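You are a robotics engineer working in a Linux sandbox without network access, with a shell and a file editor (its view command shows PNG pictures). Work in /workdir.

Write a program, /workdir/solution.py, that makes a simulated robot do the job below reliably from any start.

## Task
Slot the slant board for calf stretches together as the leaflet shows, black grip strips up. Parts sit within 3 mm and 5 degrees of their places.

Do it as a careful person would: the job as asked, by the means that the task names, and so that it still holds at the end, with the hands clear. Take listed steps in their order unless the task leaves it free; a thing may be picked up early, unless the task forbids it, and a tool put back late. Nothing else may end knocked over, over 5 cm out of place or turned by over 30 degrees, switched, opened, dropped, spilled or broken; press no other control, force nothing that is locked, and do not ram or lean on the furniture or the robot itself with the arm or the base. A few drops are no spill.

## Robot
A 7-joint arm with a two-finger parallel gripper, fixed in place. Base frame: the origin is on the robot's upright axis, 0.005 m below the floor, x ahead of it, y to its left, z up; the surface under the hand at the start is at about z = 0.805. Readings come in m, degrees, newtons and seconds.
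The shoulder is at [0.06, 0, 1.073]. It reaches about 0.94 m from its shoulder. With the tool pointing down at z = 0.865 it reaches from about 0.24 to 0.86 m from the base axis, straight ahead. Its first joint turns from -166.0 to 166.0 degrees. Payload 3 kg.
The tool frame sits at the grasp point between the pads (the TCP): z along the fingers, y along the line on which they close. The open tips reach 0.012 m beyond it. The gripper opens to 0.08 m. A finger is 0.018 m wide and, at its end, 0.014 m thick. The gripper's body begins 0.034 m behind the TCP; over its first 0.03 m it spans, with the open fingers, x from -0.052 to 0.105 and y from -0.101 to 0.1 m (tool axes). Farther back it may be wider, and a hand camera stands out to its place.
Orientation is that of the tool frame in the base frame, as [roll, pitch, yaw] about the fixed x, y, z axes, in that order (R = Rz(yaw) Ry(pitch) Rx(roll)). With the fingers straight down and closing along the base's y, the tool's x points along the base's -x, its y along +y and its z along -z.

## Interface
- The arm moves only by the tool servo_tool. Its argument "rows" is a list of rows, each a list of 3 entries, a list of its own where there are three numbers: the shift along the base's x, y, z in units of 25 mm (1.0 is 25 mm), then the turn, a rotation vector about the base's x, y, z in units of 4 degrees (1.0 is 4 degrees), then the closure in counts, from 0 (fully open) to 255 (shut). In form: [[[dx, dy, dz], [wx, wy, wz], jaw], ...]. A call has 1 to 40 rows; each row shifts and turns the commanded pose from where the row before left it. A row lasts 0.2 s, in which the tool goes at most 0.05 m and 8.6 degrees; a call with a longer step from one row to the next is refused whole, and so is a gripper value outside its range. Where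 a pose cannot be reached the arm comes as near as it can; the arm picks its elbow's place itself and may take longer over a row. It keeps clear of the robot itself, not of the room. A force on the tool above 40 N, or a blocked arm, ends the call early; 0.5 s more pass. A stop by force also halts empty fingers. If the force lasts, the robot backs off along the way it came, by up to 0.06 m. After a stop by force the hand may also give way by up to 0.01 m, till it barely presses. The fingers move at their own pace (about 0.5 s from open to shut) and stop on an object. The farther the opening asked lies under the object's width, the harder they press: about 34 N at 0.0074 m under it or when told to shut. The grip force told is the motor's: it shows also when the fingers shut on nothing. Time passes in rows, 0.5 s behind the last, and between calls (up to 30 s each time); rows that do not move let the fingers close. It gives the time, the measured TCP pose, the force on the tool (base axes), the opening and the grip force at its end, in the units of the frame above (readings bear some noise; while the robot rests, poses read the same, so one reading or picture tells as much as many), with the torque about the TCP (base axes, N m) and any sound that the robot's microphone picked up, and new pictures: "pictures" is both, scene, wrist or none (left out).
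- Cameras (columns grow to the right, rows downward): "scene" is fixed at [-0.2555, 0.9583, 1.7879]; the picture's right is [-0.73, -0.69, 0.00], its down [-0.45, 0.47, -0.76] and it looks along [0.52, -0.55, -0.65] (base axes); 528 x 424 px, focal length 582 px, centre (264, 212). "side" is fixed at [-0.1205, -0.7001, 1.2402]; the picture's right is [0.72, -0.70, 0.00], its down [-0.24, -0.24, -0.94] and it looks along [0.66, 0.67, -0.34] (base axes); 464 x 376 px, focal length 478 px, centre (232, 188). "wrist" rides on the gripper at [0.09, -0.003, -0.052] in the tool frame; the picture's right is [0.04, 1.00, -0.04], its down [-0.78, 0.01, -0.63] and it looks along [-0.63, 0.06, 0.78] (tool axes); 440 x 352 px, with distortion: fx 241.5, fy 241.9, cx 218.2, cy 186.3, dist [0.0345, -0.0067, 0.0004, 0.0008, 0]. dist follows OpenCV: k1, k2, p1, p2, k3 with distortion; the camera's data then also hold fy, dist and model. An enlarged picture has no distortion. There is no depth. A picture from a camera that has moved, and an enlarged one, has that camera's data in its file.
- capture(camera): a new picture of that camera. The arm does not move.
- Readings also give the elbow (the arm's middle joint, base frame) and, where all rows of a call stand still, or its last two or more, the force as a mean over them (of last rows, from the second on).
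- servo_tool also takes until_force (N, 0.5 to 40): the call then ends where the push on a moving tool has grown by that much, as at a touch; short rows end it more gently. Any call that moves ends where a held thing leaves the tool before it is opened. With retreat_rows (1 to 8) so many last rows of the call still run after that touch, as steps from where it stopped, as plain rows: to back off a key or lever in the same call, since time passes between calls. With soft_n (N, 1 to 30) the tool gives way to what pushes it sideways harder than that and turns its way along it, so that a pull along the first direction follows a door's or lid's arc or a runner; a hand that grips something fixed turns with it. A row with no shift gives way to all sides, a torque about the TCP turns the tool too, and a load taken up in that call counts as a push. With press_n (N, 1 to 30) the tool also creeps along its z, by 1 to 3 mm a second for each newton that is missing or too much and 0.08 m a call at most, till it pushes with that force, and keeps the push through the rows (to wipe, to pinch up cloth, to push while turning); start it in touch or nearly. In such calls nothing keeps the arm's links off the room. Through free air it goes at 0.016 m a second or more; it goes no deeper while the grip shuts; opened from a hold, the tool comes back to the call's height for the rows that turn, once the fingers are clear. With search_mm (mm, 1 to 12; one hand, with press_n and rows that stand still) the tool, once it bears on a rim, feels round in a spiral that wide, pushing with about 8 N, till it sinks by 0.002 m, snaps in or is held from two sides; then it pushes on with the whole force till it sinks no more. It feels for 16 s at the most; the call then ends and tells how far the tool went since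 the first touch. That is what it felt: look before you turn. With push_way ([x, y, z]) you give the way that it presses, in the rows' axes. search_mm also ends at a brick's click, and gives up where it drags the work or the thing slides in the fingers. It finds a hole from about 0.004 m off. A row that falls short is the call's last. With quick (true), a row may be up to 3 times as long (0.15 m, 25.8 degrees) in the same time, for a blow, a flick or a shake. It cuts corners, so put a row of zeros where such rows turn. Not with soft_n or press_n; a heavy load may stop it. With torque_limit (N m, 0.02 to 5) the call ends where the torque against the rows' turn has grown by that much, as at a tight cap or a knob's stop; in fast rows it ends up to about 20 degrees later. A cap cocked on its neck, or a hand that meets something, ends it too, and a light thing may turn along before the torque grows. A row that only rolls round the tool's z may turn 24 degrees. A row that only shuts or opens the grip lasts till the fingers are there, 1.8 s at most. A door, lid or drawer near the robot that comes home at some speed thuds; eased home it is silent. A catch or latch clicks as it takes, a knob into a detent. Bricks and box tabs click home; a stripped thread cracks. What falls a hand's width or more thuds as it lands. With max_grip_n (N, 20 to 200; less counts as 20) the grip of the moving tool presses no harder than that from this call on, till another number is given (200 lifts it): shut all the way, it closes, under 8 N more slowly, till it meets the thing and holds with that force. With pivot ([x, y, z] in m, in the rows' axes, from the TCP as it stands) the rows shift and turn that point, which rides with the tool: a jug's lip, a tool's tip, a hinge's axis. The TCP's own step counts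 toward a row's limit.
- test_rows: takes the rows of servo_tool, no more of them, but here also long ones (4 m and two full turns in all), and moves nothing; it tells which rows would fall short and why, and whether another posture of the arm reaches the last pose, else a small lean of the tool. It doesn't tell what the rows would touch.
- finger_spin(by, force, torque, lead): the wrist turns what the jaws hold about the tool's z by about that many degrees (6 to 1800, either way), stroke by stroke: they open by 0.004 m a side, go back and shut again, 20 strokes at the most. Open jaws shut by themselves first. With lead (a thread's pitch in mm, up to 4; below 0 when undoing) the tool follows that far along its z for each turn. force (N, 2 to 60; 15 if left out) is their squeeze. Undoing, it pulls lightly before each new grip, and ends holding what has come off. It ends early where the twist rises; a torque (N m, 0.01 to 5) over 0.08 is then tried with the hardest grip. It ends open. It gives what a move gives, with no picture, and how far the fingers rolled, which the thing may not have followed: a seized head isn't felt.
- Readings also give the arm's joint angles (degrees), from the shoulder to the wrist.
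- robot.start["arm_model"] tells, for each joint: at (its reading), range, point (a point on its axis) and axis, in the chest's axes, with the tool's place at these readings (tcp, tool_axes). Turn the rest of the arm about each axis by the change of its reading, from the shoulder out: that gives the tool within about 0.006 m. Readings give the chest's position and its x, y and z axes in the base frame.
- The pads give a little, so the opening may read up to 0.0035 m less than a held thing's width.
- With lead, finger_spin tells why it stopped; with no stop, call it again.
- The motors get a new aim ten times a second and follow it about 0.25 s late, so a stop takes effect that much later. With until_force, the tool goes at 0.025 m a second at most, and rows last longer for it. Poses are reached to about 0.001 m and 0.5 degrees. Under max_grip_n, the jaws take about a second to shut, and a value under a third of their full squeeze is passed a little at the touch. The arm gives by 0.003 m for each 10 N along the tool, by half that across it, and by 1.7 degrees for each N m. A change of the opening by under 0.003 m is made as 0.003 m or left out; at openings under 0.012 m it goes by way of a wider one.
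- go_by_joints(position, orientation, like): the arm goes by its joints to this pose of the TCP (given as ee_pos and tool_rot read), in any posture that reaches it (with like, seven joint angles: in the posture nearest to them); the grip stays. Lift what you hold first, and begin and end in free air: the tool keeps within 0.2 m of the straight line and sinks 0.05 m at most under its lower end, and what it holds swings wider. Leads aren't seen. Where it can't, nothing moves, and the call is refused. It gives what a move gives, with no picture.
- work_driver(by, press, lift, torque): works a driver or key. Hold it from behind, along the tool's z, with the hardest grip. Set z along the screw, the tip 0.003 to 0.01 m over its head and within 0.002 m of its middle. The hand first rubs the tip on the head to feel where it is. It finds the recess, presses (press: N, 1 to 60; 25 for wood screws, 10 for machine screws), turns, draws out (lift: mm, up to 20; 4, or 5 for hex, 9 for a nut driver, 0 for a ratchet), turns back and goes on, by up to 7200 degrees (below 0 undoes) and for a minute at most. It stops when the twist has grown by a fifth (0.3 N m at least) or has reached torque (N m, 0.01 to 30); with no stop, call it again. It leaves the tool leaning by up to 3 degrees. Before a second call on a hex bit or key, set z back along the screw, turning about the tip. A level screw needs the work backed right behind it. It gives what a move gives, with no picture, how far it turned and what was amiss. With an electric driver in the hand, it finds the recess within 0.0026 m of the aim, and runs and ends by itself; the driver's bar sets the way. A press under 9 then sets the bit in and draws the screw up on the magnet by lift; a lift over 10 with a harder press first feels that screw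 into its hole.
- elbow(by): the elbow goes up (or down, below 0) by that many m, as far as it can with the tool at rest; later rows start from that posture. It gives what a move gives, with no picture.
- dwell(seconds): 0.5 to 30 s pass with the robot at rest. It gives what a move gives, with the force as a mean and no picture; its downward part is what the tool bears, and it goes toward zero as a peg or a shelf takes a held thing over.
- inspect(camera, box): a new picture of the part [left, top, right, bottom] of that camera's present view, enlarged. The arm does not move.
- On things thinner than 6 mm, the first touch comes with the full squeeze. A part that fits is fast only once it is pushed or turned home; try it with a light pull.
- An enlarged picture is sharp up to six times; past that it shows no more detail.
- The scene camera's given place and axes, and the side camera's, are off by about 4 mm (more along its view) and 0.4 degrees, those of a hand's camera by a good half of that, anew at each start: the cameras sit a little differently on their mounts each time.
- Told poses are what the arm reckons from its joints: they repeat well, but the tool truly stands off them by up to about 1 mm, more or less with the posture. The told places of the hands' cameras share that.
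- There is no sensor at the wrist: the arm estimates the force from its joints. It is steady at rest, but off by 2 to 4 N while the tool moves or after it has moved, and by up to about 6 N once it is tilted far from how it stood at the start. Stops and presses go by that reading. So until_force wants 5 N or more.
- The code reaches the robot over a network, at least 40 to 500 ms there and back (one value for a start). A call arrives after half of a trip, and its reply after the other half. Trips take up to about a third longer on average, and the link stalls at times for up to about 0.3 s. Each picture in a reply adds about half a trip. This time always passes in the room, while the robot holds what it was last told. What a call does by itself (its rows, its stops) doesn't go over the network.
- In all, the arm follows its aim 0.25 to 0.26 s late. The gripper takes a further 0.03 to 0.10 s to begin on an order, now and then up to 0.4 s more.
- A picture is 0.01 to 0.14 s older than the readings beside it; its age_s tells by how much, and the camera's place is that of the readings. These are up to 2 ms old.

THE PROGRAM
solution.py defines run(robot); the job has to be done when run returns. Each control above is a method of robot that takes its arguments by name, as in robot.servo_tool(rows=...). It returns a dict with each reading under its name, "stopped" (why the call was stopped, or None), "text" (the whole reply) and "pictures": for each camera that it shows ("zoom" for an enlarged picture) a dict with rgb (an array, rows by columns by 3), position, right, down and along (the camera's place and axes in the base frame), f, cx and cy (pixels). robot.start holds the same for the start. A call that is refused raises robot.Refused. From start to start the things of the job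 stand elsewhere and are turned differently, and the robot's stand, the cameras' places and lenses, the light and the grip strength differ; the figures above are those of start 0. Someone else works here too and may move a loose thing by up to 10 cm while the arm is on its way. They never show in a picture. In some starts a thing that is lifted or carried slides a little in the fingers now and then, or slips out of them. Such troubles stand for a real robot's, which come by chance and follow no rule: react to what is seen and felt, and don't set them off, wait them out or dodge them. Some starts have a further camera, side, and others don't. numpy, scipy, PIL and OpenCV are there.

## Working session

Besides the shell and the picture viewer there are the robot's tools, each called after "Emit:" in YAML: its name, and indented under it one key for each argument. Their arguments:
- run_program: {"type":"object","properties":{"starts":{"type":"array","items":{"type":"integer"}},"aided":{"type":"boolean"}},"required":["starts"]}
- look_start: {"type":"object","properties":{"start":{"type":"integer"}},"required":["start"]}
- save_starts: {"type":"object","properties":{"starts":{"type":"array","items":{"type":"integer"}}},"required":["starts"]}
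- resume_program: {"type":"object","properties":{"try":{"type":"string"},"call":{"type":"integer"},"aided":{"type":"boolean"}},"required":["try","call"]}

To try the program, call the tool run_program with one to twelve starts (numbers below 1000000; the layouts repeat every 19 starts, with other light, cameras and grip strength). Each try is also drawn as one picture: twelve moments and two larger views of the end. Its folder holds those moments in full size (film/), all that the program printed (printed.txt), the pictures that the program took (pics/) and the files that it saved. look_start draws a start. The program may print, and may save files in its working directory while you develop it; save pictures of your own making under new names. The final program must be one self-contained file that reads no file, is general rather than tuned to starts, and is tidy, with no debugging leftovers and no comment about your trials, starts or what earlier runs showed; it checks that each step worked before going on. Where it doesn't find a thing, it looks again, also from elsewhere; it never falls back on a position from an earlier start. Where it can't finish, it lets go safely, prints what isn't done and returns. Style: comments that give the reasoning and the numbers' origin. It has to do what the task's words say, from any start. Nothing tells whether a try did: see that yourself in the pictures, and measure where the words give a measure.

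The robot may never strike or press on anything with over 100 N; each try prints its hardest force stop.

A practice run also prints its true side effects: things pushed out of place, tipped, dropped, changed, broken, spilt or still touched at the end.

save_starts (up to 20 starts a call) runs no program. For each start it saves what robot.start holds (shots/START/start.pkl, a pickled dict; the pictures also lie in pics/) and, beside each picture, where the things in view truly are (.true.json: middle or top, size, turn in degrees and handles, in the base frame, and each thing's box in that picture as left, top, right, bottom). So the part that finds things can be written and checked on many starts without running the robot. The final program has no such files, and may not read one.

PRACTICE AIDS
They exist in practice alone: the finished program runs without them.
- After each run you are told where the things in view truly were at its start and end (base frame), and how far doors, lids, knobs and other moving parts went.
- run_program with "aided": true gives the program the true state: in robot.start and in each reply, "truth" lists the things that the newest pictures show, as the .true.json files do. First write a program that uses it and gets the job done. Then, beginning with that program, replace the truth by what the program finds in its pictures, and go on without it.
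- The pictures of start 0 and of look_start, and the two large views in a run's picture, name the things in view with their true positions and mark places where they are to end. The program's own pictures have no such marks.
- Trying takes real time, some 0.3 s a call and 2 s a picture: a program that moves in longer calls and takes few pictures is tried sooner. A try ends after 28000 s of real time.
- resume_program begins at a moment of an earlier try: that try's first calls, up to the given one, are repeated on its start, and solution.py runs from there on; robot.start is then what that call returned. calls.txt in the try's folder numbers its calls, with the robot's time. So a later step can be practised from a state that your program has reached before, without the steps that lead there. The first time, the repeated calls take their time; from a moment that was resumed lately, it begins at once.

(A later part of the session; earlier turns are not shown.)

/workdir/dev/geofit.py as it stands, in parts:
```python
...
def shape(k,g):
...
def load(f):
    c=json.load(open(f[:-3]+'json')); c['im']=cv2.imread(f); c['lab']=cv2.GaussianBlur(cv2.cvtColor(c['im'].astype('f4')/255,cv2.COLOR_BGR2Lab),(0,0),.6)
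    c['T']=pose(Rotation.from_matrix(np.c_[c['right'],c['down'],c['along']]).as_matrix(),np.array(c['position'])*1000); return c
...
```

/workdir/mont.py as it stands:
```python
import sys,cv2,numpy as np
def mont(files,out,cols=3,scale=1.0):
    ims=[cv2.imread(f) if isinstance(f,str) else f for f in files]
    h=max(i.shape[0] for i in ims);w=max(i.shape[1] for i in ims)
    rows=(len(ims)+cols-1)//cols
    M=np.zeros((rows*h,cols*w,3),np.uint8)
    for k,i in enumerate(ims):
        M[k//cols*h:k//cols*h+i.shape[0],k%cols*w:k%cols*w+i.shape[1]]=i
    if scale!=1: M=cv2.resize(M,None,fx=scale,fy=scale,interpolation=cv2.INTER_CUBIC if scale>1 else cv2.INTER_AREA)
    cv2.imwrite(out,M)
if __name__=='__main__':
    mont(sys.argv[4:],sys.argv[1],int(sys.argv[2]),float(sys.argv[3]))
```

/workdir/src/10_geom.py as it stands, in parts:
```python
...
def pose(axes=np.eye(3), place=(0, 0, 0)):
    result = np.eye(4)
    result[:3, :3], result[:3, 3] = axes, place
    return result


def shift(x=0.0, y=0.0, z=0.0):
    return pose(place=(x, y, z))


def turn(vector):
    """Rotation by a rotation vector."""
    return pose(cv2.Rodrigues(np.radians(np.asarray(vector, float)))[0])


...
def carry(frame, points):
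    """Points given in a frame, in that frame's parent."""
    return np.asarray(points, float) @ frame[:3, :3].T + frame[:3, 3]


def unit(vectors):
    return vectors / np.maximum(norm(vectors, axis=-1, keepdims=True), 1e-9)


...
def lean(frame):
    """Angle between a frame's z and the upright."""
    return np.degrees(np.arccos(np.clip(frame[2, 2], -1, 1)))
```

Emit:
run_program:
  starts: [0,1,2,3,4,5,6,7,8,9,10,11]
  aided: true

```text
start 0: the program ran to its end; ended at 30 s after 26 calls; force stops 0; side effects: none; picture: runs/006_start0/film.png
truly, at the start (base frame, m): base plate middle [0.5, 0.128, 0.816], turned -78.0 degrees; low cross rib middle [0.499, -0.103, 0.846], turned 99.0 degrees; tall cross rib middle [0.509, -0.17, 0.867], turned 99.0 degrees; wedge side middle [0.653, 0.158, 0.884], turned 98.0 degrees; wedge side middle [0.726, 0.168, 0.884], turned 98.0 degrees; heel bar middle [0.505, -0.254, 0.832], turned 76.0 degrees; tread slat middle [0.444, 0.531, 0.822], turned 90.0 degrees; tread slat middle [0.443, 0.47, 0.822], turned 83.0 degrees; tread slat middle [0.41, 0.38, 0.822], turned -102.0 degrees; tread slat middle [0.453, 0.637, 0.814], turned -86.0 degrees; tread slat middle [0.556, -0.426, 0.814], turned -78.0 degrees; rib board middle [0.515, -0.207, 0.817], turned -81.0 degrees; add key middle [0.703, -0.217, 0.864], slid to -0.0 (shut 0.0, open 0.002); start key middle [0.707, -0.257, 0.864], slid to -0.0 (shut 0.0, open 0.002); clear key middle [0.712, -0.296, 0.864], slid to -0.0 (shut 0.0, open 0.002); hold timer middle [0.702, -0.257, 0.834], turned -84.0 degrees
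truly, at the end (base frame, m): base plate middle [0.5, 0.128, 0.816], turned -78.0 degrees; low cross rib middle [0.499, -0.103, 0.846], turned 99.0 degrees; tall cross rib middle [0.509, -0.17, 0.867], turned 99.0 degrees; wedge side middle [0.653, 0.158, 0.884], turned 98.0 degrees; wedge side middle [0.726, 0.168, 0.884], turned 98.0 degrees; heel bar middle [0.505, -0.254, 0.832], turned 76.0 degrees; tread slat middle [0.444, 0.531, 0.822], turned 90.0 degrees; tread slat middle [0.443, 0.47, 0.822], turned 83.0 degrees; tread slat middle [0.41, 0.38, 0.822], turned -102.0 degrees; tread slat middle [0.453, 0.637, 0.814], turned -86.0 degrees; tread slat middle [0.556, -0.426, 0.814], turned -78.0 degrees
truly, parts that move: add key slides from 0 (shut) to 2 (open) mm: -0 at the start, -0 to -0 on the way, -0 at the end; start key slides from 0 (shut) to 2 (open) mm: -0 at the start, -0 to -0 on the way, -0 at the end; clear key slides from 0 (shut) to 2 (open) mm: -0 at the start, -0 to -0 on the way, -0 at the end

start 1: the program ran to its end; ended at 15 s after 10 calls; force stops 0; side effects: none; picture: runs/006_start1/film.png
truly, at the start (base frame, m): base plate middle [0.547, 0.068, 0.819], turned -98.0 degrees; low cross rib middle [0.528, -0.159, 0.85], turned 87.0 degrees; tall cross rib middle [0.527, -0.228, 0.871], turned 89.0 degrees; wedge side middle [0.702, 0.02, 0.888], turned 88.0 degrees; wedge side middle [0.777, 0.017, 0.888], turned 88.0 degrees; heel bar middle [0.499, -0.297, 0.835], turned 113.0 degrees; tread slat middle [0.499, 0.584, 0.822], turned -48.0 degrees; tread slat middle [0.526, 0.445, 0.825], turned 100.0 degrees; tread slat middle [0.505, 0.372, 0.825], turned 97.0 degrees; tread slat middle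 [0.511, 0.308, 0.825], turned 90.0 degrees; tread slat middle [0.493, -0.431, 0.823], turned 121.0 degrees; rib board middle [0.527, -0.266, 0.82], turned -91.0 degrees; add key middle [0.698, -0.297, 0.867], slid to -0.0 (shut 0.0, open 0.002); start key middle [0.697, -0.337, 0.867], slid to -0.0 (shut 0.0, open 0.002); hold timer middle [0.691, -0.337, 0.837], turned -91.0 degrees; clear key middle [0.697, -0.377, 0.867], slid to -0.0 (shut 0.0, open 0.002)
truly, at the end (base frame, m): base plate middle [0.547, 0.068, 0.819], turned -98.0 degrees; low cross rib middle [0.528, -0.159, 0.85], turned 87.0 degrees; tall cross rib middle [0.527, -0.228, 0.871], turned 89.0 degrees; wedge side middle [0.702, 0.02, 0.888], turned 88.0 degrees; wedge side middle [0.777, 0.017, 0.888], turned 88.0 degrees; heel bar middle [0.499, -0.297, 0.835], turned 113.0 degrees; tread slat middle [0.499, 0.584, 0.822], turned -48.0 degrees; tread slat middle [0.526, 0.445, 0.825], turned 100.0 degrees; tread slat middle [0.505, 0.372, 0.825], turned 97.0 degrees; tread slat middle [0.511, 0.308, 0.825], turned 90.0 degrees; tread slat middle [0.493, -0.431, 0.823], turned 121.0 degrees
truly, parts that move: add key slides from 0 (shut) to 2 (open) mm: -0 at the start, -0 to -0 on the way, -0 at the end; start key slides from 0 (shut) to 2 (open) mm: -0 at the start, -0 to -0 on the way, -0 at the end; clear key slides from 0 (shut) to 2 (open) mm: -0 at the start, -0 to -0 on the way, -0 at the end

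start 2: the program ran to its end; ended at 11 s after 10 calls; force stops 0; side effects: none; picture: runs/006_start2/film.png
truly, at the start (base frame, m): base plate middle [0.459, 0.376, 0.809], turned -50.0 degrees; low cross rib middle [0.635, 0.239, 0.84], turned 122.0 degrees; tall cross rib middle [0.672, 0.181, 0.86], turned 122.0 degrees; wedge side middle [0.597, 0.496, 0.878], turned 126.0 degrees; wedge side middle [0.657, 0.54, 0.878], turned 126.0 degrees; heel bar middle [0.713, 0.102, 0.825], turned -60.0 degrees; tread slat middle [0.131, 0.733, 0.812], turned -91.0 degrees; tread slat middle [0.231, 0.647, 0.815], turned 157.0 degrees; tread slat middle [0.308, 0.617, 0.815], turned 146.0 degrees; tread slat middle [0.331, 0.553, 0.815], turned 142.0 degrees; tread slat middle [0.746, -0.018, 0.813], turned 54.0 degrees; tread board middle [0.274, 0.632, 0.802], turned -44.0 degrees
truly, at the end (base frame, m): base plate middle [0.459, 0.376, 0.809], turned -50.0 degrees; low cross rib middle [0.635, 0.239, 0.84], turned 122.0 degrees; tall cross rib middle [0.672, 0.181, 0.86], turned 122.0 degrees; wedge side middle [0.597, 0.496, 0.878], turned 126.0 degrees; wedge side middle [0.657, 0.54, 0.878], turned 126.0 degrees; heel bar middle [0.713, 0.102, 0.825], turned -60.0 degrees; tread slat middle [0.131, 0.733, 0.812], turned -91.0 degrees; tread slat middle [0.231, 0.647, 0.815], turned 157.0 degrees; tread slat middle [0.308, 0.617, 0.815], turned 146.0 degrees; tread slat middle [0.331, 0.553, 0.815], turned 142.0 degrees; tread slat middle [0.746, -0.018, 0.813], turned 54.0 degrees

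start 3: the program ran to its end; ended at 15 s after 11 calls; force stops 0; side effects: none; picture: runs/006_start3/film.png
truly, at the start (base frame, m): base plate middle [0.385, 0.385, 0.804], turned -68.0 degrees; low cross rib middle [0.516, 0.232, 0.832], turned -57.0 degrees; tall cross rib middle [0.543, 0.206, 0.849], turned 125.0 degrees; wedge side middle [0.521, 0.474, 0.866], turned 122.0 degrees; wedge side middle [0.571, 0.519, 0.866], turned 122.0 degrees; heel bar middle [0.547, 0.104, 0.819], turned -52.0 degrees; tread slat middle [0.091, 0.801, 0.807], turned 42.0 degrees; tread slat middle [0.172, 0.685, 0.81], turned 142.0 degrees; tread slat middle [0.191, 0.609, 0.81], turned -56.0 degrees; tread slat middle [0.244, 0.575, 0.81], turned 132.0 degrees; tread slat middle [0.612, 0.058, 0.81], turned -62.0 degrees; rib board middle [0.571, 0.154, 0.805], turned -55.0 degrees
truly, at the end (base frame, m): base plate middle [0.385, 0.385, 0.804], turned -68.0 degrees; low cross rib middle [0.516, 0.232, 0.832], turned -57.0 degrees; tall cross rib middle [0.543, 0.206, 0.849], turned 125.0 degrees; wedge side middle [0.521, 0.474, 0.866], turned 122.0 degrees; wedge side middle [0.571, 0.519, 0.866], turned 122.0 degrees; heel bar middle [0.547, 0.104, 0.819], turned -52.0 degrees; tread slat middle [0.091, 0.801, 0.807], turned 42.0 degrees; tread slat middle [0.172, 0.685, 0.81], turned 142.0 degrees; tread slat middle [0.191, 0.609, 0.81], turned -56.0 degrees; tread slat middle [0.244, 0.575, 0.81], turned 132.0 degrees; tread slat middle [0.612, 0.058, 0.81], turned -62.0 degrees; tread board middle [0.19, 0.647, 0.799], turned -56.0 degrees
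truly, parts that move: add key slides from 0 (shut) to 2 (open) mm: -0 at the start, -0 to -0 on the way, -0 at the end; start key slides from 0 (shut) to 2 (open) mm: -0 at the start, -0 to -0 on the way, -0 at the end; clear key slides from 0 (shut) to 2 (open) mm: -0 at the start, -0 to -0 on the way, -0 at the end

start 4: the program ran to its end; ended at 13 s after 10 calls; force stops 0; side effects: none; picture: runs/006_start4/film.png
truly, at the start (base frame, m): base plate middle [0.598, 0.149, 0.819], turned -88.0 degrees; low cross rib middle [0.611, -0.068, 0.848], turned 92.0 degrees; tall cross rib middle [0.613, -0.133, 0.868], turned 92.0 degrees; wedge side middle [0.743, 0.143, 0.884], turned 94.0 degrees; wedge side middle [0.814, 0.148, 0.884], turned 94.0 degrees; heel bar middle [0.577, -0.23, 0.834], turned -44.0 degrees; tread slat middle [0.492, 0.62, 0.823], turned -4.0 degrees; tread slat middle [0.519, 0.497, 0.825], turned 95.0 degrees; tread slat middle [0.537, 0.431, 0.825], turned 94.0 degrees; tread slat middle [0.568, 0.369, 0.825], turned 84.0 degrees; tread slat middle [0.58, -0.342, 0.821], turned -108.0 degrees
truly, at the end (base frame, m): base plate middle [0.598, 0.149, 0.819], turned -88.0 degrees; low cross rib middle [0.611, -0.068, 0.848], turned 92.0 degrees; tall cross rib middle [0.613, -0.133, 0.868], turned 92.0 degrees; wedge side middle [0.743, 0.143, 0.884], turned 94.0 degrees; wedge side middle [0.814, 0.148, 0.884], turned 94.0 degrees; heel bar middle [0.577, -0.23, 0.834], turned -44.0 degrees; tread slat middle [0.492, 0.62, 0.823], turned -4.0 degrees; tread slat middle [0.519, 0.497, 0.825], turned 95.0 degrees; tread slat middle [0.537, 0.431, 0.825], turned 94.0 degrees; tread slat middle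 [0.568, 0.369, 0.825], turned 84.0 degrees; tread slat middle [0.58, -0.342, 0.821], turned -108.0 degrees; rib board middle [0.615, -0.169, 0.82], turned -88.0 degrees
truly, parts that move: add key slides from 0 (shut) to 2 (open) mm: -0 at the start, -0 to -0 on the way, -0 at the end; start key slides from 0 (shut) to 2 (open) mm: -0 at the start, -0 to -0 on the way, -0 at the end

start 5: the program ran to its end; ended at 11 s after 10 calls; force stops 0; side effects: none; picture: runs/006_start5/film.png
truly, at the start (base frame, m): base plate middle [0.525, 0.199, 0.804], turned -85.0 degrees; low cross rib middle [0.531, -0.013, 0.834], turned 93.0 degrees; tall cross rib middle [0.534, -0.079, 0.854], turned 93.0 degrees; wedge side middle [0.685, 0.203, 0.871], turned 100.0 degrees; wedge side middle [0.755, 0.215, 0.871], turned 100.0 degrees; heel bar middle [0.546, -0.125, 0.82], turned 104.0 degrees; tread slat middle [0.473, 0.66, 0.808], turned 41.0 degrees; tread slat middle [0.47, 0.537, 0.811], turned 88.0 degrees; tread slat middle [0.49, 0.48, 0.811], turned 89.0 degrees; tread slat middle [0.474, 0.424, 0.811], turned 92.0 degrees; tread slat middle [0.556, -0.234, 0.811], turned -120.0 degrees; tread board middle [0.49, 0.51, 0.798], turned -91.0 degrees
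truly, at the end (base frame, m): base plate middle [0.525, 0.199, 0.804], turned -85.0 degrees; low cross rib middle [0.531, -0.013, 0.834], turned 93.0 degrees; tall cross rib middle [0.534, -0.079, 0.854], turned 93.0 degrees; wedge side middle [0.685, 0.203, 0.871], turned 100.0 degrees; wedge side middle [0.755, 0.215, 0.871], turned 100.0 degrees; heel bar middle [0.546, -0.125, 0.82], turned 104.0 degrees; tread slat middle [0.473, 0.66, 0.808], turned 41.0 degrees; tread slat middle [0.47, 0.537, 0.811], turned 88.0 degrees; tread slat middle [0.49, 0.48, 0.811], turned 89.0 degrees; tread slat middle [0.474, 0.424, 0.811], turned 92.0 degrees; tread slat middle [0.556, -0.234, 0.811], turned -120.0 degrees; rib board middle [0.536, -0.115, 0.805], turned -87.0 degrees
truly, parts that move: add key slides from 0 (shut) to 2 (open) mm: -0 at the start, -0 to -0 on the way, -0 at the end; start key slides from 0 (shut) to 2 (open) mm: -0 at the start, -0 to -0 on the way, -0 at the end; clear key slides from 0 (shut) to 2 (open) mm: -0 at the start, -0 to -0 on the way, -0 at the end

start 6: the program ran to its end; ended at 13 s after 10 calls; force stops 0; side effects: none; picture: runs/006_start6/film.png
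truly, at the start (base frame, m): base plate middle [0.517, 0.173, 0.808], turned -82.0 degrees; low cross rib middle [0.543, -0.029, 0.836], turned 99.0 degrees; tall cross rib middle [0.551, -0.091, 0.855], turned 98.0 degrees; wedge side middle [0.701, 0.242, 0.871], turned 96.0 degrees; wedge side middle [0.768, 0.249, 0.871], turned 96.0 degrees; heel bar middle [0.578, -0.176, 0.823], turned -79.0 degrees; tread slat middle [0.519, 0.665, 0.811], turned 144.0 degrees; tread slat middle [0.52, 0.529, 0.814], turned 89.0 degrees; tread slat middle [0.476, 0.468, 0.814], turned 98.0 degrees; tread slat middle [0.512, 0.387, 0.814], turned 74.0 degrees; tread slat middle [0.568, -0.327, 0.806], turned 108.0 degrees; tread board middle [0.5, 0.497, 0.802], turned -90.0 degrees
truly, at the end (base frame, m): base plate middle [0.517, 0.173, 0.808], turned -82.0 degrees; low cross rib middle [0.543, -0.029, 0.836], turned 99.0 degrees; tall cross rib middle [0.551, -0.091, 0.855], turned 98.0 degrees; wedge side middle [0.701, 0.242, 0.871], turned 96.0 degrees; wedge side middle [0.768, 0.249, 0.871], turned 96.0 degrees; heel bar middle [0.578, -0.176, 0.823], turned -79.0 degrees; tread slat middle [0.519, 0.665, 0.811], turned 144.0 degrees; tread slat middle [0.52, 0.529, 0.814], turned 89.0 degrees; tread slat middle [0.476, 0.468, 0.814], turned 98.0 degrees; tread slat middle [0.512, 0.387, 0.814], turned 74.0 degrees; tread slat middle [0.568, -0.327, 0.806], turned 108.0 degrees; rib board middle [0.556, -0.124, 0.809], turned -82.0 degrees
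truly, parts that move: add key slides from 0 (shut) to 2 (open) mm: -0 at the start, -0 to -0 on the way, -0 at the end; start key slides from 0 (shut) to 2 (open) mm: -0 at the start, -0 to -0 on the way, -0 at the end; clear key slides from 0 (shut) to 2 (open) mm: -0 at the start, -0 to -0 on the way, -0 at the end

start 7: the program ran to its end; ended at 14 s after 11 calls; force stops 0; side effects: none; picture: runs/006_start7/film.png
truly, at the start (base frame, m): base plate middle [0.443, 0.066, 0.801], turned -91.0 degrees; low cross rib middle [0.485, -0.123, 0.826], turned 87.0 degrees; tall cross rib middle [0.48, -0.209, 0.847], turned 83.0 degrees; wedge side middle [0.664, 0.052, 0.862], turned 97.0 degrees; wedge side middle [0.729, 0.059, 0.862], turned 97.0 degrees; heel bar middle [0.457, -0.254, 0.815], turned 75.0 degrees; tread slat middle [0.486, 0.551, 0.804], turned 59.0 degrees; tread slat middle [0.458, 0.437, 0.807], turned 82.0 degrees; tread slat middle [0.468, 0.358, 0.807], turned 93.0 degrees; tread slat middle [0.497, 0.29, 0.807], turned 99.0 degrees; tread slat middle [0.515, -0.478, 0.799], turned 84.0 degrees; tread board middle [0.479, 0.384, 0.796], turned -86.0 degrees; wedge board middle [0.697, 0.056, 0.803], turned -83.0 degrees
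truly, at the end (base frame, m): base plate middle [0.443, 0.066, 0.801], turned -91.0 degrees; low cross rib middle [0.485, -0.123, 0.826], turned 87.0 degrees; tall cross rib middle [0.48, -0.209, 0.847], turned 83.0 degrees; wedge side middle [0.664, 0.052, 0.862], turned 97.0 degrees; wedge side middle [0.729, 0.059, 0.862], turned 97.0 degrees; heel bar middle [0.457, -0.254, 0.815], turned 75.0 degrees; tread slat middle [0.486, 0.551, 0.804], turned 59.0 degrees; tread slat middle [0.458, 0.437, 0.807], turned 82.0 degrees; tread slat middle [0.468, 0.358, 0.807], turned 93.0 degrees; tread slat middle [0.497, 0.29, 0.807], turned 99.0 degrees; tread slat middle [0.515, -0.478, 0.799], turned 84.0 degrees
truly, parts that move: add key slides from 0 (shut) to 2 (open) mm: -0 at the start, -0 to -0 on the way, -0 at the end; start key slides from 0 (shut) to 2 (open) mm: -0 at the start, -0 to -0 on the way, -0 at the end; clear key slides from 0 (shut) to 2 (open) mm: -0 at the start, -0 to -0 on the way, -0 at the end

start 8: the program ran to its end; ended at 12 s after 10 calls; force stops 0; side effects: none; picture: runs/006_start8/film.png
truly, at the start (base frame, m): base plate middle [0.357, 0.325, 0.805], turned -52.0 degrees; low cross rib middle [0.478, 0.151, 0.834], turned 135.0 degrees; tall cross rib middle [0.523, 0.106, 0.853], turned 136.0 degrees; wedge side middle [0.477, 0.434, 0.869], turned 130.0 degrees; wedge side middle [0.53, 0.478, 0.869], turned 130.0 degrees; heel bar middle [0.56, 0.052, 0.82], turned 116.0 degrees; tread slat middle [0.012, 0.73, 0.804], turned -65.0 degrees; tread slat middle [0.104, 0.556, 0.811], turned -46.0 degrees; tread slat middle [0.141, 0.508, 0.811], turned 126.0 degrees; tread slat middle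 [0.178, 0.463, 0.811], turned 130.0 degrees; tread slat middle [0.595, -0.037, 0.811], turned 134.0 degrees; tread board middle [0.128, 0.551, 0.8], turned -49.0 degrees
truly, at the end (base frame, m): base plate middle [0.357, 0.325, 0.805], turned -52.0 degrees; low cross rib middle [0.478, 0.151, 0.834], turned 135.0 degrees; tall cross rib middle [0.523, 0.106, 0.853], turned 136.0 degrees; wedge side middle [0.477, 0.434, 0.869], turned 130.0 degrees; wedge side middle [0.53, 0.478, 0.869], turned 130.0 degrees; heel bar middle [0.56, 0.052, 0.82], turned 116.0 degrees; tread slat middle [0.012, 0.73, 0.804], turned -65.0 degrees; tread slat middle [0.104, 0.556, 0.811], turned -46.0 degrees; tread slat middle [0.141, 0.508, 0.811], turned 126.0 degrees; tread slat middle [0.178, 0.463, 0.811], turned 130.0 degrees; tread slat middle [0.595, -0.037, 0.811], turned 134.0 degrees
truly, parts that move: add key slides from 0 (shut) to 2 (open) mm: -0 at the start, -0 to -0 on the way, -0 at the end; start key slides from 0 (shut) to 2 (open) mm: -0 at the start, -0 to -0 on the way, -0 at the end; clear key slides from 0 (shut) to 2 (open) mm: -0 at the start, -0 to -0 on the way, -0 at the end

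start 9: the program ran to its end; ended at 15 s after 11 calls; force stops 0; side effects: none; picture: runs/006_start9/film.png
truly, at the start (base frame, m): base plate middle [0.527, 0.077, 0.814], turned -79.0 degrees; low cross rib middle [0.53, -0.133, 0.842], turned 86.0 degrees; tall cross rib middle [0.526, -0.196, 0.861], turned 86.0 degrees; wedge side middle [0.684, 0.096, 0.877], turned 93.0 degrees; wedge side middle [0.752, 0.099, 0.877], turned 93.0 degrees; heel bar middle [0.507, -0.248, 0.828], turned 70.0 degrees; tread slat middle [0.456, 0.598, 0.818], turned -159.0 degrees; tread slat middle [0.532, 0.459, 0.82], turned 76.0 degrees; tread slat middle [0.505, 0.389, 0.82], turned -102.0 degrees; tread slat middle [0.512, 0.335, 0.82], turned 80.0 degrees; tread slat middle [0.522, -0.376, 0.818], turned -158.0 degrees; wedge board middle [0.718, 0.097, 0.816], turned -87.0 degrees; rib board middle [0.523, -0.23, 0.815], turned -94.0 degrees
truly, at the end (base frame, m): base plate middle [0.527, 0.077, 0.814], turned -79.0 degrees; low cross rib middle [0.53, -0.133, 0.842], turned 86.0 degrees; tall cross rib middle [0.526, -0.196, 0.861], turned 86.0 degrees; wedge side middle [0.684, 0.096, 0.877], turned 93.0 degrees; wedge side middle [0.752, 0.099, 0.877], turned 93.0 degrees; heel bar middle [0.507, -0.248, 0.828], turned 70.0 degrees; tread slat middle [0.456, 0.598, 0.818], turned -159.0 degrees; tread slat middle [0.532, 0.459, 0.82], turned 76.0 degrees; tread slat middle [0.505, 0.389, 0.82], turned -102.0 degrees; tread slat middle [0.512, 0.335, 0.82], turned 80.0 degrees; tread slat middle [0.522, -0.376, 0.818], turned -158.0 degrees
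truly, parts that move: add key slides from 0 (shut) to 2 (open) mm: -0 at the start, -0 to -0 on the way, -0 at the end; start key slides from 0 (shut) to 2 (open) mm: -0 at the start, -0 to -0 on the way, -0 at the end; clear key slides from 0 (shut) to 2 (open) mm: -0 at the start, -0 to -0 on the way, -0 at the end

start 10: the program ran to its end; ended at 12 s after 11 calls; force stops 0; side effects: none; picture: runs/006_start10/film.png
truly, at the start (base frame, m): base plate middle [0.457, 0.355, 0.814], turned -41.0 degrees; low cross rib middle [0.603, 0.207, 0.842], turned 131.0 degrees; tall cross rib middle [0.645, 0.159, 0.861], turned 131.0 degrees; wedge side middle [0.547, 0.471, 0.877], turned 131.0 degrees; wedge side middle [0.599, 0.516, 0.877], turned 131.0 degrees; heel bar middle [0.647, 0.075, 0.828], turned 146.0 degrees; tread slat middle [0.065, 0.658, 0.818], turned 52.0 degrees; tread slat middle [0.189, 0.633, 0.82], turned -35.0 degrees; tread slat middle [0.222, 0.559, 0.82], turned 145.0 degrees; tread slat middle [0.278, 0.534, 0.82], turned 137.0 degrees; tread slat middle [0.823, 0.066, 0.818], turned -123.0 degrees; rib board middle [0.667, 0.133, 0.815], turned -49.0 degrees
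truly, at the end (base frame, m): base plate middle [0.457, 0.355, 0.814], turned -41.0 degrees; low cross rib middle [0.603, 0.207, 0.842], turned 131.0 degrees; tall cross rib middle [0.645, 0.159, 0.861], turned 131.0 degrees; wedge side middle [0.547, 0.471, 0.877], turned 131.0 degrees; wedge side middle [0.599, 0.516, 0.877], turned 131.0 degrees; heel bar middle [0.647, 0.075, 0.828], turned 146.0 degrees; tread slat middle [0.065, 0.658, 0.818], turned 52.0 degrees; tread slat middle [0.189, 0.633, 0.82], turned -35.0 degrees; tread slat middle [0.222, 0.559, 0.82], turned 145.0 degrees; tread slat middle [0.278, 0.534, 0.82], turned 137.0 degrees; tread slat middle [0.823, 0.066, 0.818], turned -123.0 degrees; tread board middle [0.219, 0.599, 0.808], turned -48.0 degrees

start 11: the program ran to its end; ended at 13 s after 10 calls; force stops 0; side effects: none; picture: runs/006_start11/film.png
truly, at the start (base frame, m): base plate middle [0.381, 0.291, 0.809], turned 127.0 degrees; low cross rib middle [0.52, 0.14, 0.837], turned 137.0 degrees; tall cross rib middle [0.567, 0.096, 0.857], turned 137.0 degrees; wedge side middle [0.525, 0.383, 0.873], turned 133.0 degrees; wedge side middle [0.575, 0.431, 0.873], turned 133.0 degrees; heel bar middle [0.639, 0.05, 0.823], turned -38.0 degrees; tread slat middle [0.072, 0.599, 0.815], turned 102.0 degrees; tread slat middle [0.164, 0.559, 0.815], turned 137.0 degrees; tread slat middle [0.195, 0.511, 0.815], turned 136.0 degrees; tread slat middle [0.247, 0.477, 0.815], turned 128.0 degrees; tread slat middle [0.762, -0.092, 0.807], turned -41.0 degrees; tread board middle [0.176, 0.545, 0.803], turned -44.0 degrees; wedge board middle [0.55, 0.407, 0.811], turned -47.0 degrees
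truly, at the end (base frame, m): base plate middle [0.381, 0.291, 0.809], turned 127.0 degrees; low cross rib middle [0.52, 0.14, 0.837], turned 137.0 degrees; tall cross rib middle [0.567, 0.096, 0.857], turned 137.0 degrees; wedge side middle [0.525, 0.383, 0.873], turned 133.0 degrees; wedge side middle [0.575, 0.431, 0.873], turned 133.0 degrees; heel bar middle [0.639, 0.05, 0.823], turned -38.0 degrees; tread slat middle [0.072, 0.599, 0.815], turned 102.0 degrees; tread slat middle [0.164, 0.559, 0.815], turned 137.0 degrees; tread slat middle [0.195, 0.511, 0.815], turned 136.0 degrees; tread slat middle [0.247, 0.477, 0.815], turned 128.0 degrees; tread slat middle [0.762, -0.092, 0.807], turned -41.0 degrees
truly, parts that move: add key slides from 0 (shut) to 2 (open) mm: -0 at the start, -0 to -0 on the way, -0 at the end; start key slides from 0 (shut) to 2 (open) mm: -0 at the start, -0 to -0 on the way, -0 at the end
```

```bash
cd /workdir; cat > dev/common.py <<'E'
import json,pickle,glob,sys,numpy as np
sys.path.insert(0,'/workdir')
from mont import mont
def truth(s):
    s%=19; th={}
    for f in glob.glob(f'/workdir/shots/{s}/pics/000_*.true.json'):
        for t in json.load(open(f))['things']: th[(t['name'],tuple(t['centre']))]=t
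    return list(th.values())
E
python3 - <<'E'
import sys; sys.path.insert(0,'dev')
from common import *
from scipy.spatial.transform import Rotation as Rot
for s in range(19):
    d=pickle.load(open(f'shots/{s}/start.pkl','rb')); w=d['pictures']['wrist']; R=Rot.from_euler('xyz',d['tool_rot'],degrees=True).as_matrix()
    print(s,(R.T@(w['position']-d['ee_pos'])*1000).round(0),(R.T@w['along']).round(2),(R.T@w['right']).round(2),w['f'],w['rgb'].shape[:2],w.get('model'),w.get('dist',[0])[:2],d['pictures']['side']['position'].round(1))
L=pickle.load(open('runs/006_start0/log.pkl','rb'))
ims=[r['pictures']['zoom']['rgb'][...,::-1] for _,r in L]
L3=pickle.load(open('runs/006_start7/log.pkl','rb'))
mont([ims[k] for k in (7,11,8,10)]+[r['pictures']['zoom']['rgb'][...,::-1] for _,r in L3],'pics/a.png',3,1)
print([(a['gripper_width']) for a,_ in L[5::2]])
E
```

```text
0 [ 91.  -3. -52.] [-0.63  0.06  0.78] [ 0.04  1.   -0.04] 241.5 (352, 440) radial [ 0.0345 -0.0067] [-0.1 -0.7  1.2]
1 [ 84.   5. -51.] [-0.5  -0.02  0.87] [-0.06  1.   -0.02] 189.2 (352, 440) radial [ 0.0561 -0.0039] [-0.7  1.3  1.5]
2 [ 84.  -6. -49.] [-0.56 -0.07  0.83] [0.05 0.99 0.11] 237.5 (352, 440) radial [ 0.0529 -0.0131] [ 0.4 -1.   1.3]
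3 [ 94.  -5. -53.] [-0.53 -0.06  0.85] [-0.    1.    0.07] 177.6 (352, 440) radial [ 0.0792 -0.0024] [ 0.7 -0.4  1.4]
4 [ 87.   4. -55.] [-0.6  -0.04  0.8 ] [0.02 1.   0.07] 221.9 (352, 440) radial [ 0.0657 -0.0145] [ 0.2 -0.8  1.3]
5 [ 90.   3. -52.] [-0.54  0.    0.84] [-0.06  1.   -0.04] 179.7 (352, 440) radial [ 0.0759 -0.0022] [0.1 1.1 1.3]
6 [ 88.  -6. -54.] [-0.53 -0.04  0.85] [-0.02  1.    0.03] 215.7 (352, 440) radial [ 0.028 -0.019] [0.1 1.1 1.3]
7 [ 91.  -2. -49.] [-0.51  0.04  0.86] [0.1  0.99 0.01] 213.7 (352, 440) radial [ 0.1    -0.0312] [-0.  -0.8  1.2]
8 [ 87.  -2. -52.] [-0.59 -0.03  0.81] [0.06 0.99 0.08] 192.6 (352, 440) radial [ 0.0572 -0.0168] [-1.   0.6  1.3]
9 [ 84.  -5. -50.] [-0.6  -0.01  0.8 ] [0.06 1.   0.06] 219.2 (352, 440) radial [ 0.047  -0.0104] [ 0.  -0.8  1.3]
10 [ 90.  -3. -54.] [-0.61  0.02  0.79] [-0.05  1.   -0.07] 210.4 (352, 440) radial [ 0.0559 -0.0208] [-0.5  0.4  1.3]
11 [ 92.  -6. -54.] [-0.57  0.05  0.82] [-0.03  1.   -0.08] 220.9 (352, 440) radial [ 0.0503 -0.0258] [ 0.4 -1.1  1.2]
12 [ 92.  -2. -54.] [-0.59  0.02  0.81] [0.06 1.   0.02] 199.9 (352, 440) radial [ 0.0443 -0.0082] [ 0.5 -0.5  1.2]
13 [ 90.  -1. -54.] [-0.53 -0.06  0.85] [0.05 0.99 0.09] 180.8 (352, 440) radial [ 0.0663 -0.0168] [ 0.5 -0.7  1.2]
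14 [ 87.  -5. -53.] [-0.56  0.06  0.82] [-0.05  0.99 -0.11] 210.9 (352, 440) radial [ 0.0387 -0.0038] [ 0.5 -0.6  1.3]
15 [ 83.  -3. -51.] [-0.6  -0.06  0.79] [-0.09  1.    0.  ] 236.1 (352, 440) radial [ 0.0819 -0.0215] [-0.1  0.8  1.2]
16 [ 86.   5. -49.] [-0.51  0.02  0.86] [-0.01  1.   -0.03] 234.6 (352, 440) radial [ 0.0392 -0.0086] [-0.  -0.8  1.3]
17 [ 85.   4. -50.] [-0.56 -0.02  0.83] [-0.08  1.   -0.03] 183.4 (352, 440) radial [ 0.0918 -0.0009] [-0.6  0.7  1.3]
18 [ 93.   3. -53.] [-0.57 -0.04  0.82] [0.04 1.   0.07] 210.2 (352, 440) radial [ 0.0457 -0.007 ] [-0.6  0.6  1.4]
[0.0801, 0.0357, 0.0, 0.036]
```

View /workdir/pics/a.png

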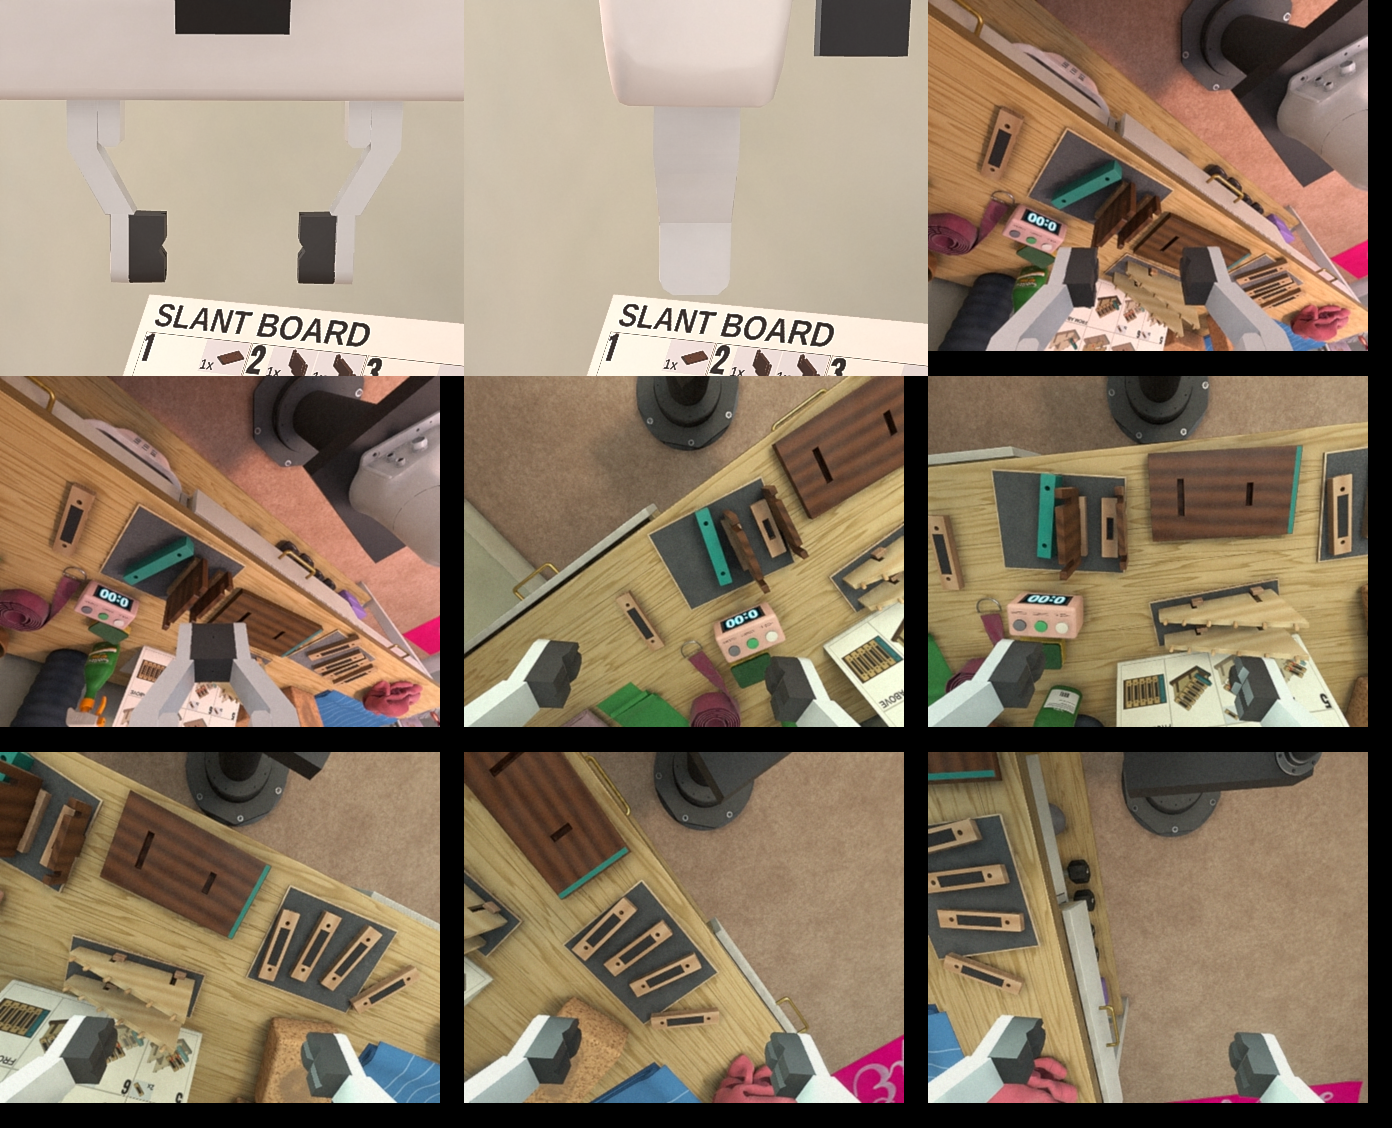

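```bash
cd /workdir
cat > src/20_parts.py <<'E'

# --------------------------------------------------------------------------------------
# The kit. Sizes are nominal (measured in calibrated pictures); all parts share one scale,
# which is measured on the plate. In a part's frame x is its length, y the way that the
# jaws close on it, and z up.
# --------------------------------------------------------------------------------------

PLATE = (145.0, 85.0, 20.0)     # half length, half width, thickness
BOARD = 6.0                     # half thickness of ribs and wedges
CUT = 6.5                       # half width of every slot and notch
TAB = 14.0                      # depth of a rib's tab
GAUGE = 55.0                    # notches and holes lie this far from a part's middle
BEVEL = 0.4                     # radius of the parts' edges
# Rib: place of its slot on the plate, half length of the tab, height, depth of notches.
RIBS = {"tall rib": (85.0, 36.0, 83.0, 42.5), "low rib": (-50.0, 22.0, 44.0, 23.0)}
WEDGE_HALF, WEDGE_LOW, SLOPE = 130.0, 33.7, 20.0
WEDGE_NOTCHES = ((-50.0, 23.0), (85.0, 43.0))       # place and height
PEGS = (16.0, 56.0, 106.0, 156.0, 206.0, 256.0)     # along the slope, from its low end
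PEG_RADIUS, PEG_LENGTH, HOLE_RADIUS = 3.95, 12.0, 4.7
BARS = {"heel bar": (80.0, 13.0, 34.0), "slat": (80.0, 18.0, 16.0)}   # like PLATE
STRIP = (44.0, 11.0)            # half length and half width of a slat's grip strip
FELT = 8.0                      # thickness of the felt boards that parts are laid out on


def on_slope(along):
    """Frame on a wedge's sloping edge: x uphill, z along the pegs."""
    return shift(-WEDGE_HALF, 0, WEDGE_LOW) @ turn(-SLOPE * Y) @ shift(along)


def slope_height(x):
    return WEDGE_LOW + (x + WEDGE_HALF) * np.tan(np.radians(SLOPE))


def rectangle(u0, u1, v0, v1):
    return [(u0, v0), (u1, v0), (u1, v1), (u0, v1)]


def box(xs, ys, zs):
    return np.array(list(itertools.product(xs, ys, zs)), float)


def hull(corners):
    """Planes (outward normal, offset) that bound a convex solid."""
    return np.unique(ConvexHull(corners).equations.round(6), axis=0)


def hidden(points, eye, solids, skin=0.35):
    """Which points have one of the convex solids between them and the eye.

    The solids are shrunk by a skin, so that they don't hide their own near side."""
    result = np.zeros(len(points), bool)
    for planes in solids:
        outside = points @ planes[:, :3].T + planes[:, 3] + skin
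        rate = (eye - points) @ planes[:, :3].T
        rate[abs(rate) < 1e-9] = 1e-9
        crossing = -outside / rate
        enter = np.where(rate < 0, crossing, 0).max(1).clip(0)
        result |= enter < np.where(rate > 0, crossing, 1).min(1).clip(max=1)
    return result


def depth_in(points, solids):
    """How deep each point lies in the solids (below 0: at least that far outside)."""
    return np.max([-(points @ p[:, :3].T + p[:, 3]).max(-1) for p in solids], axis=0)


class Shape:
    """What a camera can see of a part: points on its edges and on its coloured faces."""

    SPACING = 2.5

    def __init__(self):
        # An edge point is a row: place, tangent, the normals of its two faces, the way to
        # its darker side if that is known, and the signed radius if it is a peg's outline.
        self.edges = np.zeros((0, 16))
        self.patches = np.zeros((0, 6))     # place and normal
        self.colours = np.zeros(0, int)
        self.solids = []
        self.corners = np.zeros((0, 3))

    def line(self, start, end, face_a, face_b, dark=0 * Z, radius=0.0):
        start, end = np.array(start, float), np.array(end, float)
        length = norm(end - start)
        # Corners blur into the next edge, so the points keep 1.5 mm from them.
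        along = np.linspace(1.5, length - 1.5, max(int(length / self.SPACING), 3))
        rest = np.r_[unit(end - start), face_a, face_b, dark, radius]
        points = start + along[:, None] * unit(end - start)
        self.edges = np.r_[self.edges, np.c_[points, np.tile(rest, (len(along), 1))]]

    def outline(self, profile, half):
        """Edges of a board cut to an anticlockwise profile in x and z."""
        points = np.array([(x, 0, z) for x, z in profile], float)
        ends = np.roll(points, -1, axis=0)
        normals = np.cross(unit(ends - points), -Y)
        for i, (point, end) in enumerate(zip(points, ends)):
            self.line(point - half * Y, point + half * Y, normals[i], normals[i - 1])
            for side in (-Y, Y):
                self.line(point + half * side, end + half * side, normals[i], side)

    def block(self, profile, half):
        corners = np.array([(x, y, z) for x, z in profile for y in (-half, half)], float)
        self.solids.append(hull(corners))
        self.corners = np.r_[self.corners, corners]

    def dark_rectangle(self, x, half_x, half_y):
        corners = [(u, v, 0) for u, v in rectangle(x - half_x, x + half_x, -half_y, half_y)]
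        for start, end in zip(corners, corners[1:] + corners[:1]):
            self.line(start, end, Z, Z, np.cross(Z, unit(np.subtract(end, start))))

    def hole(self, x, z, face):
        angles = np.arange(20) * np.pi / 10
        out = np.c_[np.cos(angles), np.sin(angles), 0 * angles]
        rim = np.c_[(x, 0, z) + HOLE_RADIUS * out, np.cross(Z, out),
                    np.tile(np.r_[face, face], (20, 1)), -out, 0 * angles]
        self.edges = np.r_[self.edges, rim]

    def paint(self, colour, normal, points):
        rows = np.c_[points, np.tile(normal, (len(points), 1))]
        self.patches = np.r_[self.patches, rows]
        self.colours = np.r_[self.colours, [colour] * len(points)]

    def edges_from(self, eye):
        """The edge points that show from the eye, their tangents and their dark sides."""
        points, tangents, face_a, face_b, dark, radius = np.split(
            self.edges, (3, 6, 9, 12, 15), axis=1)
        sight = unit(eye - points)
        across = unit(np.cross(tangents, sight))
        facing_a, facing_b, ridge = dot(face_a, sight), dot(face_b, sight), face_a + face_b
        rim = facing_a * facing_b < 0
        crease = ~rim & (dot(face_a, face_b) < 0.9)
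        outward = across * np.sign(dot(across, ridge))[:, None]
        points = points + across * radius
        # A crease next to a face seen edge-on can't be told from that face's outline.
        shows = rim | (radius[:, 0] != 0) | (np.minimum(facing_a, facing_b) > 0.22)
        shows &= abs(dot(tangents, sight)) < 0.93
        shows[shows] = ~hidden(points[shows], eye, self.solids)
        points = points + BEVEL * (rim[:, None] * (outward - ridge)
                                   - 0.3 * crease[:, None] * ridge)
        return points[shows], tangents[shows], dark[shows], ~crease[shows]


WALNUT, PALE, TEAL, BLACK = range(4)


def plate_shape():
    """Origin in the middle of the top; x leads away from the teal stripe."""
    length, width, thickness = PLATE
    shape = Shape()
    shape.outline(rectangle(-length, length, -thickness, 0), width)
    shape.block(rectangle(-length, length, -thickness, 0), width)
    # Its foot melts into its shadow; of the long top edges every third point is enough.
    shape.edges = shape.edges[shape.edges[:, 2] > -thickness][::3]
    for x, tab, _, _ in RIBS.values():
        shape.dark_rectangle(x, CUT, tab + 0.5)
    shape.line((-134.3, -width, 0), (-134.3, width, 0), Z, Z)
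    shape.paint(TEAL, Z, box([-139.5], np.linspace(-75, 75, 12), [0]))
    shape.paint(WALNUT, Z, box([-120, -80, -20, 45, 110, 135], [-75, 0, 75], [0]))
    return shape


def rib_shape(name):
    """Origin in the middle of the shoulders, which come to rest on the plate."""
    _, tab, top, depth = RIBS[name]
    end, inner, outer, floor = 77.0, GAUGE - CUT, GAUGE + CUT, top - depth
    half = [(tab, -TAB), (tab, 0), (end, 0), (end, top), (outer, top), (outer, floor),
            (inner, floor), (inner, top)]
    shape = Shape()
    shape.outline(half + [(-x, z) for x, z in half[::-1]], BOARD)
    for limits in ((-end, end, 0, floor), (-inner, inner, 0, top), (outer, end, 0, top),
                   (-end, -outer, 0, top), (-tab, tab, -TAB, floor)):
        shape.block(rectangle(*limits), BOARD)
    xs = [-70, -40, -20, 0, 20, 40, 70]
    shape.paint(WALNUT, Z, box(xs, [0], [top]))
    for side in (-1, 1):
        shape.paint(WALNUT, side * Y, box(xs, [side * BOARD], [10, top - 8]))
    return shape


def wedge_shape():
    """Origin in the middle of the foot; x leads to the high end."""
    end = WEDGE_HALF
    (low_x, low_z), (high_x, high_z) = WEDGE_NOTCHES
    profile = [(-end, 0)]
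    for x, z in WEDGE_NOTCHES:
        profile += [(x - CUT, 0), (x - CUT, z), (x + CUT, z), (x + CUT, 0)]
    shape = Shape()
    shape.outline(profile + [(end, 0), (end, slope_height(end)), (-end, WEDGE_LOW)], BOARD)
    for x0, x1, z in ((-end, low_x - CUT, 0), (low_x + CUT, high_x - CUT, 0),
                      (high_x + CUT, end, 0), (-end, 0, low_z), (0, end, high_z)):
        shape.block([(x0, z), (x1, z), (x1, slope_height(x1)), (x0, slope_height(x0))], BOARD)
    for along in PEGS:
        # The last 2 mm of a peg are tapered.
        foot, neck, tip = carry(on_slope(along), box([0], [0], [0, 10, PEG_LENGTH]))
        shape.corners = np.r_[shape.corners, [tip]]
        for side in (-1, 1):
            shape.line(foot, neck, 0 * Z, 0 * Z, radius=side * PEG_RADIUS)
    xs = np.array([-120, -95, -70, -25, 5, 35, 60, 105, 122])
    shape.paint(PALE, on_slope(0)[:3, 2], np.c_[xs, 0 * xs, slope_height(xs)])
    for side in (-1, 1):
        for zs in (0 * xs + 10, slope_height(xs) - 10):
            shape.paint(PALE, side * Y, np.c_[xs, 0 * xs + side * BOARD, zs])
    return shape


def bar_shape(name):
    """Origin in the middle of the top."""
    length, width, height = BARS[name]
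    shape = Shape()
    shape.outline(rectangle(-length, length, -height, 0), width)
    shape.block(rectangle(-length, length, -height, 0), width)
    for x in (-GAUGE, GAUGE):
        shape.hole(x, 0, Z)
        shape.hole(x, -height, -Z)
    colour = PALE if name == "slat" else TEAL
    xs, ys = [-72, -40, -20, 0, 20, 40, 72], [-width / 2, width / 2]
    if name == "slat":
        shape.dark_rectangle(0, *STRIP)
        shape.paint(BLACK, Z, box([-36, -18, 0, 18, 36], [-5, 5], [0]))
        shape.paint(PALE, Z, box([-72, -64, 64, 72], ys, [0]))
        shape.paint(PALE, Z, box([-30, 0, 30], [-14.5, 14.5], [0]))
    else:
        shape.paint(colour, Z, box(xs, ys, [0]))
    shape.paint(colour, -Z, box(xs, ys, [-height]))
    for side in (-1, 1):
        shape.paint(colour, side * Y, box(xs, [side * width], [-height / 2]))
    return shape


SHAPES = {"plate": plate_shape(), "wedge": wedge_shape(),
          **{name: rib_shape(name) for name in RIBS},
          **{name: bar_shape(name) for name in BARS}}

# The hand, in the tool's frame. A finger is 14.5 thick over its last 18 mm, then it flares.
TIP, FINGER, FINGER_HALF_WIDTH, FULLY_OPEN = 12.0, 14.5, 9.0, 80.0


def hand_blocks(opening):
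    """Corners of the convex blocks that make up fingers, body and wrist."""
    blocks = [box([-32, 32], [-102, 102], [-105, -34]), box([-48, 48], [-48, 48], [-260, -105])]
    for side in (-1, 1):
        pad, xs = opening / 2, [-FINGER_HALF_WIDTH, FINGER_HALF_WIDTH]
        tip_ys = [side * pad, side * (pad + FINGER)]
        blocks.append(box(xs, tip_ys, [TIP - 19, TIP]))
        blocks.append(np.r_[box(xs, tip_ys, [TIP - 19]),
                            box([-11, 11], [side * (pad + 10), side * (pad + 27)], [-36, -24])])
    return blocks

E
cat > dev/colstat.py <<'E'
from common import *
for f in ('10_geom','20_parts'): exec(open(f'/workdir/src/{f}.py').read())
NAMES={'base plate':'plate','low cross rib':'low rib','tall cross rib':'tall rib','wedge side':'wedge','heel bar':'heel bar','tread slat':'slat'}
def true_poses(things,s):
    out=[]
    for t in things:
        if t['name'] in NAMES:
            n=NAMES[t['name']]; c=SHAPES[n].corners; mid=(c.min(0)+c.max(0))/2*s
            out.append((n,shift(*np.array(t['centre'])*1000)@turn(Z*(t['yaw']+(0 if n in('plate','wedge') else 90)))@shift(*-mid),t['tilt']))
    return out
def true_scale(st):
    a=b=0
    for t in truth(st):
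        for n,d in (('base plate',(290,170)),('wedge side',(260,0)),('low cross rib',(0,154)),('heel bar',(0,160)),('rib board',(260,205)),('wedge board',(300,0))):
            if t['name']==n: a+=np.dot(d,t['size'][:2])*1000; b+=np.dot(d,d)
    return a/b
if __name__=='__main__':
  for st in range(12):
    s=true_scale(st); L=pickle.load(open(f'runs/006_start{st}/log.pkl','rb'))[:5]; acc={}; med=[]
    for a,r in L:
        c=r['pictures']['zoom']; T=inv(pose(np.c_[c['right'],c['down'],c['along']],c['position']*1000)); im=np.log(cv2.GaussianBlur(c['rgb'].astype('f4'),(0,0),.8)+8)
        med.append(int(c['rgb'].mean()))
        tool=pose(Rotation.from_euler('xyz',a['tool_rot'],degrees=True).as_matrix(),np.array(a['ee_pos'])*1000)
        def samp(k,P):
            q=carry(T,P); u=(q[:,:2]/q[:,2:]*c['f']+[c['cx'],c['cy']]).astype(int); ok=(u>0).all(1)&(u<[440,260 if k!='fin' else 350]).all(1)
            acc.setdefault(k,[]).extend(im[u[ok,1],u[ok,0]])
        samp('fin',carry(tool,[[9,56,-13],[9,-56,-13],[9,58,-17],[9,-58,-17]]))
        for n,F,tl in true_poses(truth(st),s):
            sh=SHAPES[n]
            for col in set(sh.colours):
                m=(sh.colours==col)&(sh.patches[:,5]>.5); samp(n[:2]+str(col),carry(F,sh.patches[m,:3]*s))
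    o=''
    for k,v in acc.items():
        if k=='lo0': continue
        v=np.median(v,0); o+=' %s %3d %3d %3d |'%(k,np.exp(v.mean()),100*(v[0]-v[1]),100*(v[1]-v[2]))
    print(st,round(s,3),o,med)
E
python3 dev/colstat.py
```

```text
0 1.053  fin 246   5   0 | pl0  74  44  37 | pl2 111 -57  -1 | ta0  74  51  34 | we1 129  22  30 | he2 104 -68  11 | sl1 154  31  24 | sl3  63  17   4 | [109, 119, 123, 135, 152]
1 1.069  fin 208  10   5 | pl0  95  23  24 | pl2 128 -29  14 | ta0 110  27  32 | we1 176  12  28 | he2 117 -83  10 | sl1 175  15  39 | sl3  97   8  13 | [143, 141, 158, 166, 158]
numpy/_core/fromnumeric.py:3860: RuntimeWarning: Mean of empty slice.
  return _methods._mean(a, axis=axis, dtype=dtype,
numpy/_core/_methods.py:144: RuntimeWarning: invalid value encountered in scalar divide
  ret = ret.dtype.type(ret / rcount)
Traceback (most recent call last):
  File "/workdir/dev/colstat.py", line 35, in <module>
    v=np.median(v,0); o+=' %s %3d %3d %3d |'%(k,np.exp(v.mean()),100*(v[0]-v[1]),100*(v[1]-v[2]))
                                                                      ~^^^
IndexError: invalid index to scalar variable.
```

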